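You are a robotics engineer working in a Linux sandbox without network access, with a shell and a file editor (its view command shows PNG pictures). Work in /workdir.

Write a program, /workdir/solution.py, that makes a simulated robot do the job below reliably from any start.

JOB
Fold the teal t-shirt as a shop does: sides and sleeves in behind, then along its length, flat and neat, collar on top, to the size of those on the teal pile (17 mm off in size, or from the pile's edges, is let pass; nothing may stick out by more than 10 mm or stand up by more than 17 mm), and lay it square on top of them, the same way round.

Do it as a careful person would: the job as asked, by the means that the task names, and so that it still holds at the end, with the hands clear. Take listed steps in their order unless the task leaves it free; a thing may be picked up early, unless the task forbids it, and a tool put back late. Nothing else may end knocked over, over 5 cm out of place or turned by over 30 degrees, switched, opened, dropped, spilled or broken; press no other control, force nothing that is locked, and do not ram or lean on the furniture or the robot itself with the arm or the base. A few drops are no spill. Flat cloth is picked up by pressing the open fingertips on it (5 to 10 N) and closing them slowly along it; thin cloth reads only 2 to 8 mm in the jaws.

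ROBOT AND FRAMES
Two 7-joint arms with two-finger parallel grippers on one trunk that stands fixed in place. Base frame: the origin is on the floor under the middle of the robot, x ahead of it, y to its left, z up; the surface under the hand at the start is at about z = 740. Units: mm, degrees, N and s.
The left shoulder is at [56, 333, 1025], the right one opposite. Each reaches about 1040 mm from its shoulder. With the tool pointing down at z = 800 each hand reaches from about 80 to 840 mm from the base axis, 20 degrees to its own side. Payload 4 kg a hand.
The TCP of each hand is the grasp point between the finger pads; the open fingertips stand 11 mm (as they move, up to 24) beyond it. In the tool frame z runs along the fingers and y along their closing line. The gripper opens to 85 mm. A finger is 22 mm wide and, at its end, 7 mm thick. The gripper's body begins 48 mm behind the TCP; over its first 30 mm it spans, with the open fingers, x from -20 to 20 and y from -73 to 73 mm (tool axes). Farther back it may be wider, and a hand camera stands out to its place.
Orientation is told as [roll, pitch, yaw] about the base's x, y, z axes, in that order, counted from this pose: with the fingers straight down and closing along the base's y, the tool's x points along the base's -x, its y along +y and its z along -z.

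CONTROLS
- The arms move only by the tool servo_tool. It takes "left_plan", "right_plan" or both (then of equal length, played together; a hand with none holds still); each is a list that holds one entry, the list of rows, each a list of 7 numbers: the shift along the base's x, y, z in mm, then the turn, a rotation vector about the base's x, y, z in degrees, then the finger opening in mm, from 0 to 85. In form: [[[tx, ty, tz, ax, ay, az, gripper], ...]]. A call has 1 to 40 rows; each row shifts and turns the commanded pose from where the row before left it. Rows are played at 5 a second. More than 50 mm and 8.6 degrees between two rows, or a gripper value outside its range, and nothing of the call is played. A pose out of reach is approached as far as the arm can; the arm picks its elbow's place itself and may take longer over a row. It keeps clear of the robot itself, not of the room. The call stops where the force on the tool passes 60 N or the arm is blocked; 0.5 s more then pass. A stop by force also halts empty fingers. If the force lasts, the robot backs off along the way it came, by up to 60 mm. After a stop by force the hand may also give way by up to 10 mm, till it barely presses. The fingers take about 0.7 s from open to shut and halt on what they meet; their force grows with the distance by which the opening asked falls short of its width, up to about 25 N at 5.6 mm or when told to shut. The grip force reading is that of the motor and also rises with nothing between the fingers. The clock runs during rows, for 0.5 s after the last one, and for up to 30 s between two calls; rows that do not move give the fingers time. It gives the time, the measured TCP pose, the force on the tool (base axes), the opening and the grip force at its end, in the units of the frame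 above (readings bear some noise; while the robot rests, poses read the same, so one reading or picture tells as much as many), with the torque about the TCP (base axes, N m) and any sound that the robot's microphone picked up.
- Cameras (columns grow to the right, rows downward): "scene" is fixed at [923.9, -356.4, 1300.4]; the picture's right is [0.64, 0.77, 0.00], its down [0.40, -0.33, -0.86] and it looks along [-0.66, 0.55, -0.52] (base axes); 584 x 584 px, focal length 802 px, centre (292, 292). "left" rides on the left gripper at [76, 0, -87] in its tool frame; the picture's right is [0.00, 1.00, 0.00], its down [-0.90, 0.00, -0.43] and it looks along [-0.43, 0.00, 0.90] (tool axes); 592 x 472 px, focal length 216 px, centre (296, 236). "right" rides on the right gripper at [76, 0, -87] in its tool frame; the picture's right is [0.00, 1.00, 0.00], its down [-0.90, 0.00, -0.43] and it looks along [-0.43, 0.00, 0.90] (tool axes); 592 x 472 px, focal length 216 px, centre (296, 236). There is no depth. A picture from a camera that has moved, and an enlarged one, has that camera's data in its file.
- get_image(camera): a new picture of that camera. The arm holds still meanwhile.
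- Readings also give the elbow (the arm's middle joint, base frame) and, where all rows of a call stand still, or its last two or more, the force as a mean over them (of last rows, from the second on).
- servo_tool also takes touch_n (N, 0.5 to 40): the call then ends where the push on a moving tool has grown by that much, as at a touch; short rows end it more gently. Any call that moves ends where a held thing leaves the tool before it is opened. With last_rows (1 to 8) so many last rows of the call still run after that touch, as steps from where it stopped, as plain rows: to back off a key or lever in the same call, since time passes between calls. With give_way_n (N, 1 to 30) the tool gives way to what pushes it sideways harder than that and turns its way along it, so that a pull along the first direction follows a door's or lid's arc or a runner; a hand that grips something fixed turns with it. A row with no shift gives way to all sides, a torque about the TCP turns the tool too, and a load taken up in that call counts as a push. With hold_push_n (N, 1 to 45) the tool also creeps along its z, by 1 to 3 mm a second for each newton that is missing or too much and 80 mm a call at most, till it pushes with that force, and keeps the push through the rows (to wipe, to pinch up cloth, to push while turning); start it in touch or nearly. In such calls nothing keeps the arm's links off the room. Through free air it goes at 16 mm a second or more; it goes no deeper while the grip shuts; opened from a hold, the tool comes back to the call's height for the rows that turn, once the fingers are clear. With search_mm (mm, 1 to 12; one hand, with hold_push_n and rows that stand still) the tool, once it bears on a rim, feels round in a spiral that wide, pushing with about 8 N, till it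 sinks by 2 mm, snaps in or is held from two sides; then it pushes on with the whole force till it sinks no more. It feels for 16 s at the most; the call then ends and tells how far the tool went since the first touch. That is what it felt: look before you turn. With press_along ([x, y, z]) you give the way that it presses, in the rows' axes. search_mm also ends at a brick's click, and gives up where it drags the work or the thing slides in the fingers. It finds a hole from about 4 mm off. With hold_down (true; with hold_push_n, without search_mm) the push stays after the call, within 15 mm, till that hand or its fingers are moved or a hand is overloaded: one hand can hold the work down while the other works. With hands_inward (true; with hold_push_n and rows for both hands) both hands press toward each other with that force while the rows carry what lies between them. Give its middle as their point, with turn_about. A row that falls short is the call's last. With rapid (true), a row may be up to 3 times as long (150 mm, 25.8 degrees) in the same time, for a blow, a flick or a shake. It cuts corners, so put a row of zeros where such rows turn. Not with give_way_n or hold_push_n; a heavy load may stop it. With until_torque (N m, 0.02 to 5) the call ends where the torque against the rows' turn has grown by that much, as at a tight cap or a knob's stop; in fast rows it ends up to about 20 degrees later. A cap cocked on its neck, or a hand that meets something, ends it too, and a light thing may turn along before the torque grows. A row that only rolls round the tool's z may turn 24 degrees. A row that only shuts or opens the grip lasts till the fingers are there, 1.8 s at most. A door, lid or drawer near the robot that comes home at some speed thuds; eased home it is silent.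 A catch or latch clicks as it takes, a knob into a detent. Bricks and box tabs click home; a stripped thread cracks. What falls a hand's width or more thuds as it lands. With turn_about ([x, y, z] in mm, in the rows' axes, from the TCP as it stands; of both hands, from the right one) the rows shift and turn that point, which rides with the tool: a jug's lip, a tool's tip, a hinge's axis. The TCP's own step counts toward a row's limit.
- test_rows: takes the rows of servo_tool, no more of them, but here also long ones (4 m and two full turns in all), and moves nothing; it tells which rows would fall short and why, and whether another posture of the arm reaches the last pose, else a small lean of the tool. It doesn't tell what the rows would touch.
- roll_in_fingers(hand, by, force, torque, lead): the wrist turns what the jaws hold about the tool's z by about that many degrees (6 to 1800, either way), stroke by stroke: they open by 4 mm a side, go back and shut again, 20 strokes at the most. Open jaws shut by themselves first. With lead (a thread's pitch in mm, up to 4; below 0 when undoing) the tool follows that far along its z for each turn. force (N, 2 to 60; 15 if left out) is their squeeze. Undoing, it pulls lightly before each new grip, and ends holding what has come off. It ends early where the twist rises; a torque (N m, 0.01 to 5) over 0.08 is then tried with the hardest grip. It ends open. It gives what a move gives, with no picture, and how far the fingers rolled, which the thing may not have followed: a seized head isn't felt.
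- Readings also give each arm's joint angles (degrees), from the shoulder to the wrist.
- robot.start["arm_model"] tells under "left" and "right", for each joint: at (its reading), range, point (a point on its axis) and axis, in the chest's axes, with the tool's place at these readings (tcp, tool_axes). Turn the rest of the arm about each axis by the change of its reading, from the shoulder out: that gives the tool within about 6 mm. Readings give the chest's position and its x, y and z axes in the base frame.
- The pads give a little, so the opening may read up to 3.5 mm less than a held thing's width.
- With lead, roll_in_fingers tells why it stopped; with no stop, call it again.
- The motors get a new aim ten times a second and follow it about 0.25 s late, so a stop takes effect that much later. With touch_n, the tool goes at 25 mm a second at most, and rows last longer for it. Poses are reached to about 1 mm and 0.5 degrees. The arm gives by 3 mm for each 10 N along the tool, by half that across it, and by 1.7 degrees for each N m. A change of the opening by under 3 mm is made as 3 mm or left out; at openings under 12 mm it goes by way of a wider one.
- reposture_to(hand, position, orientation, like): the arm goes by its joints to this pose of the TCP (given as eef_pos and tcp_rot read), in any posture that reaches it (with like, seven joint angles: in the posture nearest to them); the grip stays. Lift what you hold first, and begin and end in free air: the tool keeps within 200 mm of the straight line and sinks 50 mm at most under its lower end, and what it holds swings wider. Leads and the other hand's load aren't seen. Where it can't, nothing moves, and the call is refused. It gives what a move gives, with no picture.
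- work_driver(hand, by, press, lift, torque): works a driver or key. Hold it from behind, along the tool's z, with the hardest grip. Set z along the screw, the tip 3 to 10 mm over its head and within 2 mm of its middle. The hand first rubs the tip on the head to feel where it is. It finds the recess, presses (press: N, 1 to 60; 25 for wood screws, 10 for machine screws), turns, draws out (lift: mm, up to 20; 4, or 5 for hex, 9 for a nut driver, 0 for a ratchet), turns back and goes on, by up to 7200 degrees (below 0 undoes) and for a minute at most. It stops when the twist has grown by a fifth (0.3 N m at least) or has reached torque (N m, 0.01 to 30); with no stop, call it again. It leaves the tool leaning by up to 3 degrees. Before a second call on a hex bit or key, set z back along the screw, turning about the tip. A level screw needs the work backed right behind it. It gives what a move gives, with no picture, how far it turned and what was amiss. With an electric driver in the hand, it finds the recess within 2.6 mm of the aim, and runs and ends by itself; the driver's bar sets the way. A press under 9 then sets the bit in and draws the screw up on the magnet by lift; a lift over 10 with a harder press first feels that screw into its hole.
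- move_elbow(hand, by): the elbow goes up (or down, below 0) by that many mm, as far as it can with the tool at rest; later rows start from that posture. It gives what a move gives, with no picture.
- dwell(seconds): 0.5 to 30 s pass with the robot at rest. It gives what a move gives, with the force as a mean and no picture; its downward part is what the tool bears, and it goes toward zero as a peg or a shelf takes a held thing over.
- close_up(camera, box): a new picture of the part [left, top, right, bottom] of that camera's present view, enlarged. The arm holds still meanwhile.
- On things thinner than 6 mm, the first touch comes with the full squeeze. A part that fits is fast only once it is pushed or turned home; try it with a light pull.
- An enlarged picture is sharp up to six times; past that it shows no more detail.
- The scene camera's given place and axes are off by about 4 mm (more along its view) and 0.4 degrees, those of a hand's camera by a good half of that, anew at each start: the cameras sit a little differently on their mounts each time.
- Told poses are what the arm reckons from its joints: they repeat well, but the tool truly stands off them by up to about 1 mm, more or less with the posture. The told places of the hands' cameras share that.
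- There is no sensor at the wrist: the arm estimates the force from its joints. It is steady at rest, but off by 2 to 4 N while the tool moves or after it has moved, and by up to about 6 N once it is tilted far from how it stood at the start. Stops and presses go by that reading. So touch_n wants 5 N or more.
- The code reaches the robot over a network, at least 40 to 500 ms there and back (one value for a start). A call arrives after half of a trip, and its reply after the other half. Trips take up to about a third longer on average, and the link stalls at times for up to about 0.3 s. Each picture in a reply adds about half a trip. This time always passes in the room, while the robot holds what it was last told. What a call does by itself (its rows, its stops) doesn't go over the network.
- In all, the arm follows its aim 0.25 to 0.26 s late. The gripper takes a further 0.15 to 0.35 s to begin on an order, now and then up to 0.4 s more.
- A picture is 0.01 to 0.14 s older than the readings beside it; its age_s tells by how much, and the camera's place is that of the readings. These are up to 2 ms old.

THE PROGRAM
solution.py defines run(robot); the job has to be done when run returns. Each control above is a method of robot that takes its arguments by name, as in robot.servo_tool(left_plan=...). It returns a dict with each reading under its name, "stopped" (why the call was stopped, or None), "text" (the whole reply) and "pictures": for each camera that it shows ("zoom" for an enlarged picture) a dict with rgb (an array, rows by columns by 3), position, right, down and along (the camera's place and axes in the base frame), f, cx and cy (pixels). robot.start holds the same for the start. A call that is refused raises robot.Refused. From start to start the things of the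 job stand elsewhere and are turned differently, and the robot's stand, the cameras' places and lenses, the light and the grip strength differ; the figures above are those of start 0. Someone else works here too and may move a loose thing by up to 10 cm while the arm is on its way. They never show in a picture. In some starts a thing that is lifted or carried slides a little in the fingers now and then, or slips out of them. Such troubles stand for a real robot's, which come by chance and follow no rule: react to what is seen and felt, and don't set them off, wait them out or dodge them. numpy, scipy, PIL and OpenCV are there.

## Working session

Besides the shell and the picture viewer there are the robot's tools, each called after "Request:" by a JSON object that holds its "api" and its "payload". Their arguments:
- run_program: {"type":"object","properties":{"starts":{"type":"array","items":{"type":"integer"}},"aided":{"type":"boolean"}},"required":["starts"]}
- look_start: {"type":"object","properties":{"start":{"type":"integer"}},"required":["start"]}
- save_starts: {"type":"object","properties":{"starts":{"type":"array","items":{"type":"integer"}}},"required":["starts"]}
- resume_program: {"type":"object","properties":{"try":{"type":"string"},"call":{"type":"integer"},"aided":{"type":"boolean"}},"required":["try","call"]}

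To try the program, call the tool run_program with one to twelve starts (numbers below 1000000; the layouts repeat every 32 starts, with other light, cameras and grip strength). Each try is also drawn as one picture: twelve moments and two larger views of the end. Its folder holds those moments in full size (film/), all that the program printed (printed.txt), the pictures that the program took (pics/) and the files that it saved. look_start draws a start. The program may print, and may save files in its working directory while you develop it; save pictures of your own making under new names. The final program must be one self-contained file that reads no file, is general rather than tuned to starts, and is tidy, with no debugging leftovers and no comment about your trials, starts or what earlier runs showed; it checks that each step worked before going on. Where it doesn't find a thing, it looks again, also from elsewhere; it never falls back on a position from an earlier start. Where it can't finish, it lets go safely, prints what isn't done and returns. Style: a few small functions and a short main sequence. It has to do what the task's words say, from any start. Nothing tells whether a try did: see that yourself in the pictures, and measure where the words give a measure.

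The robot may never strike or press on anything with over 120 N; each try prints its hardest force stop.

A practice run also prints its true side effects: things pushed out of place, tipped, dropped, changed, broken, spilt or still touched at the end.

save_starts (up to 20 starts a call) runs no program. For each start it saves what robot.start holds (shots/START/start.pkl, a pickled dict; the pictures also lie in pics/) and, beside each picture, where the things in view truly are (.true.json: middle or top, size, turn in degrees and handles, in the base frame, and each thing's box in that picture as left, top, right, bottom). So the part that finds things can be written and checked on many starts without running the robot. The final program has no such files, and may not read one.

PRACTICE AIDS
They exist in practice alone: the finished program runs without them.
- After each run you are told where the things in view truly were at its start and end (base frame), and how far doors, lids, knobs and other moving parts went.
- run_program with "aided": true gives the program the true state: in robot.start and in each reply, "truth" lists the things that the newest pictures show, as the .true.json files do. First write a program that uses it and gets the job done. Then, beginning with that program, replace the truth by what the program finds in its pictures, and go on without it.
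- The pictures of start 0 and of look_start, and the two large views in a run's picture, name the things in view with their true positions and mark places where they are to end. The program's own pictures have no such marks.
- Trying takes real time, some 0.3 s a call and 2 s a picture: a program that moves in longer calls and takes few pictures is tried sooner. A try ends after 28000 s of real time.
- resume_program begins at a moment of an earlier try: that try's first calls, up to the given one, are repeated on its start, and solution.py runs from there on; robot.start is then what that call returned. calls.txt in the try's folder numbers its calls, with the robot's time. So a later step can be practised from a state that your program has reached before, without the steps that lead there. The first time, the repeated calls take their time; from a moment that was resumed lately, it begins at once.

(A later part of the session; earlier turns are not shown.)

View /tmp/o3.jpg

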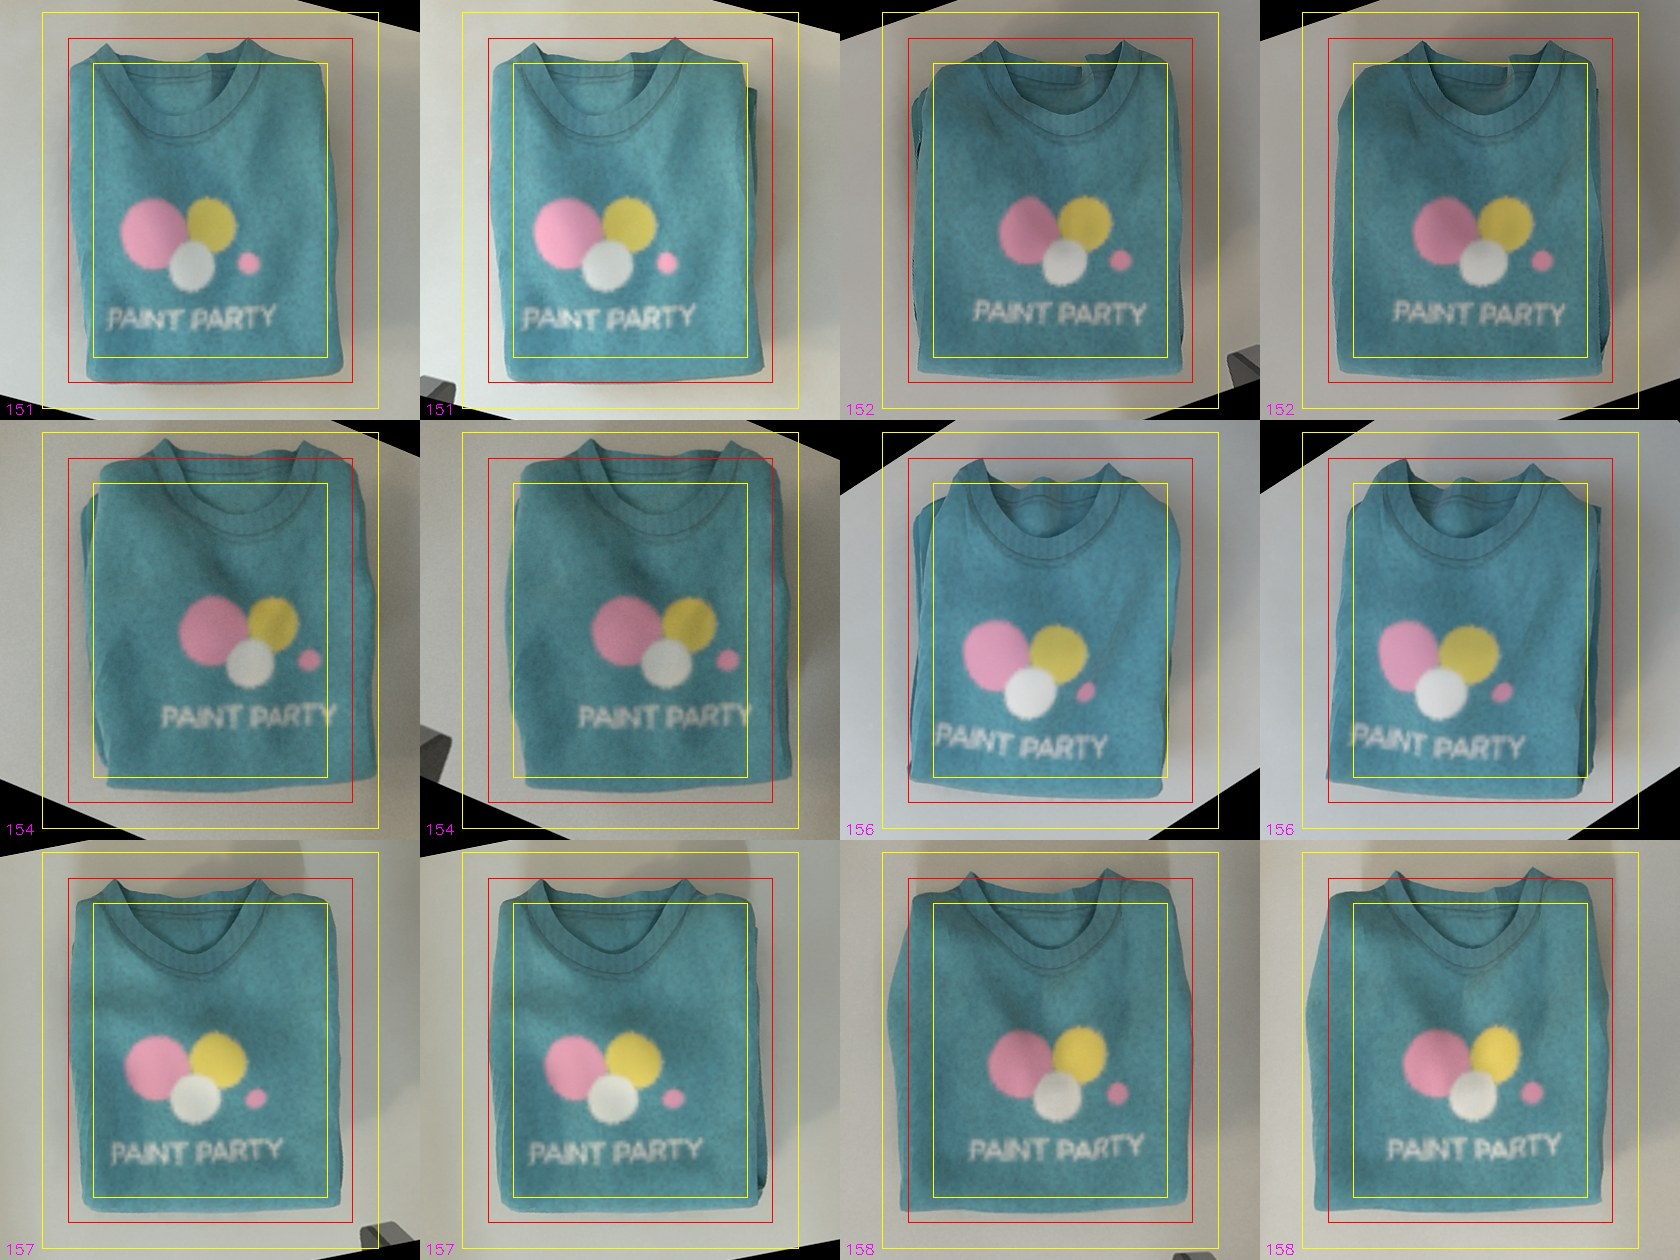

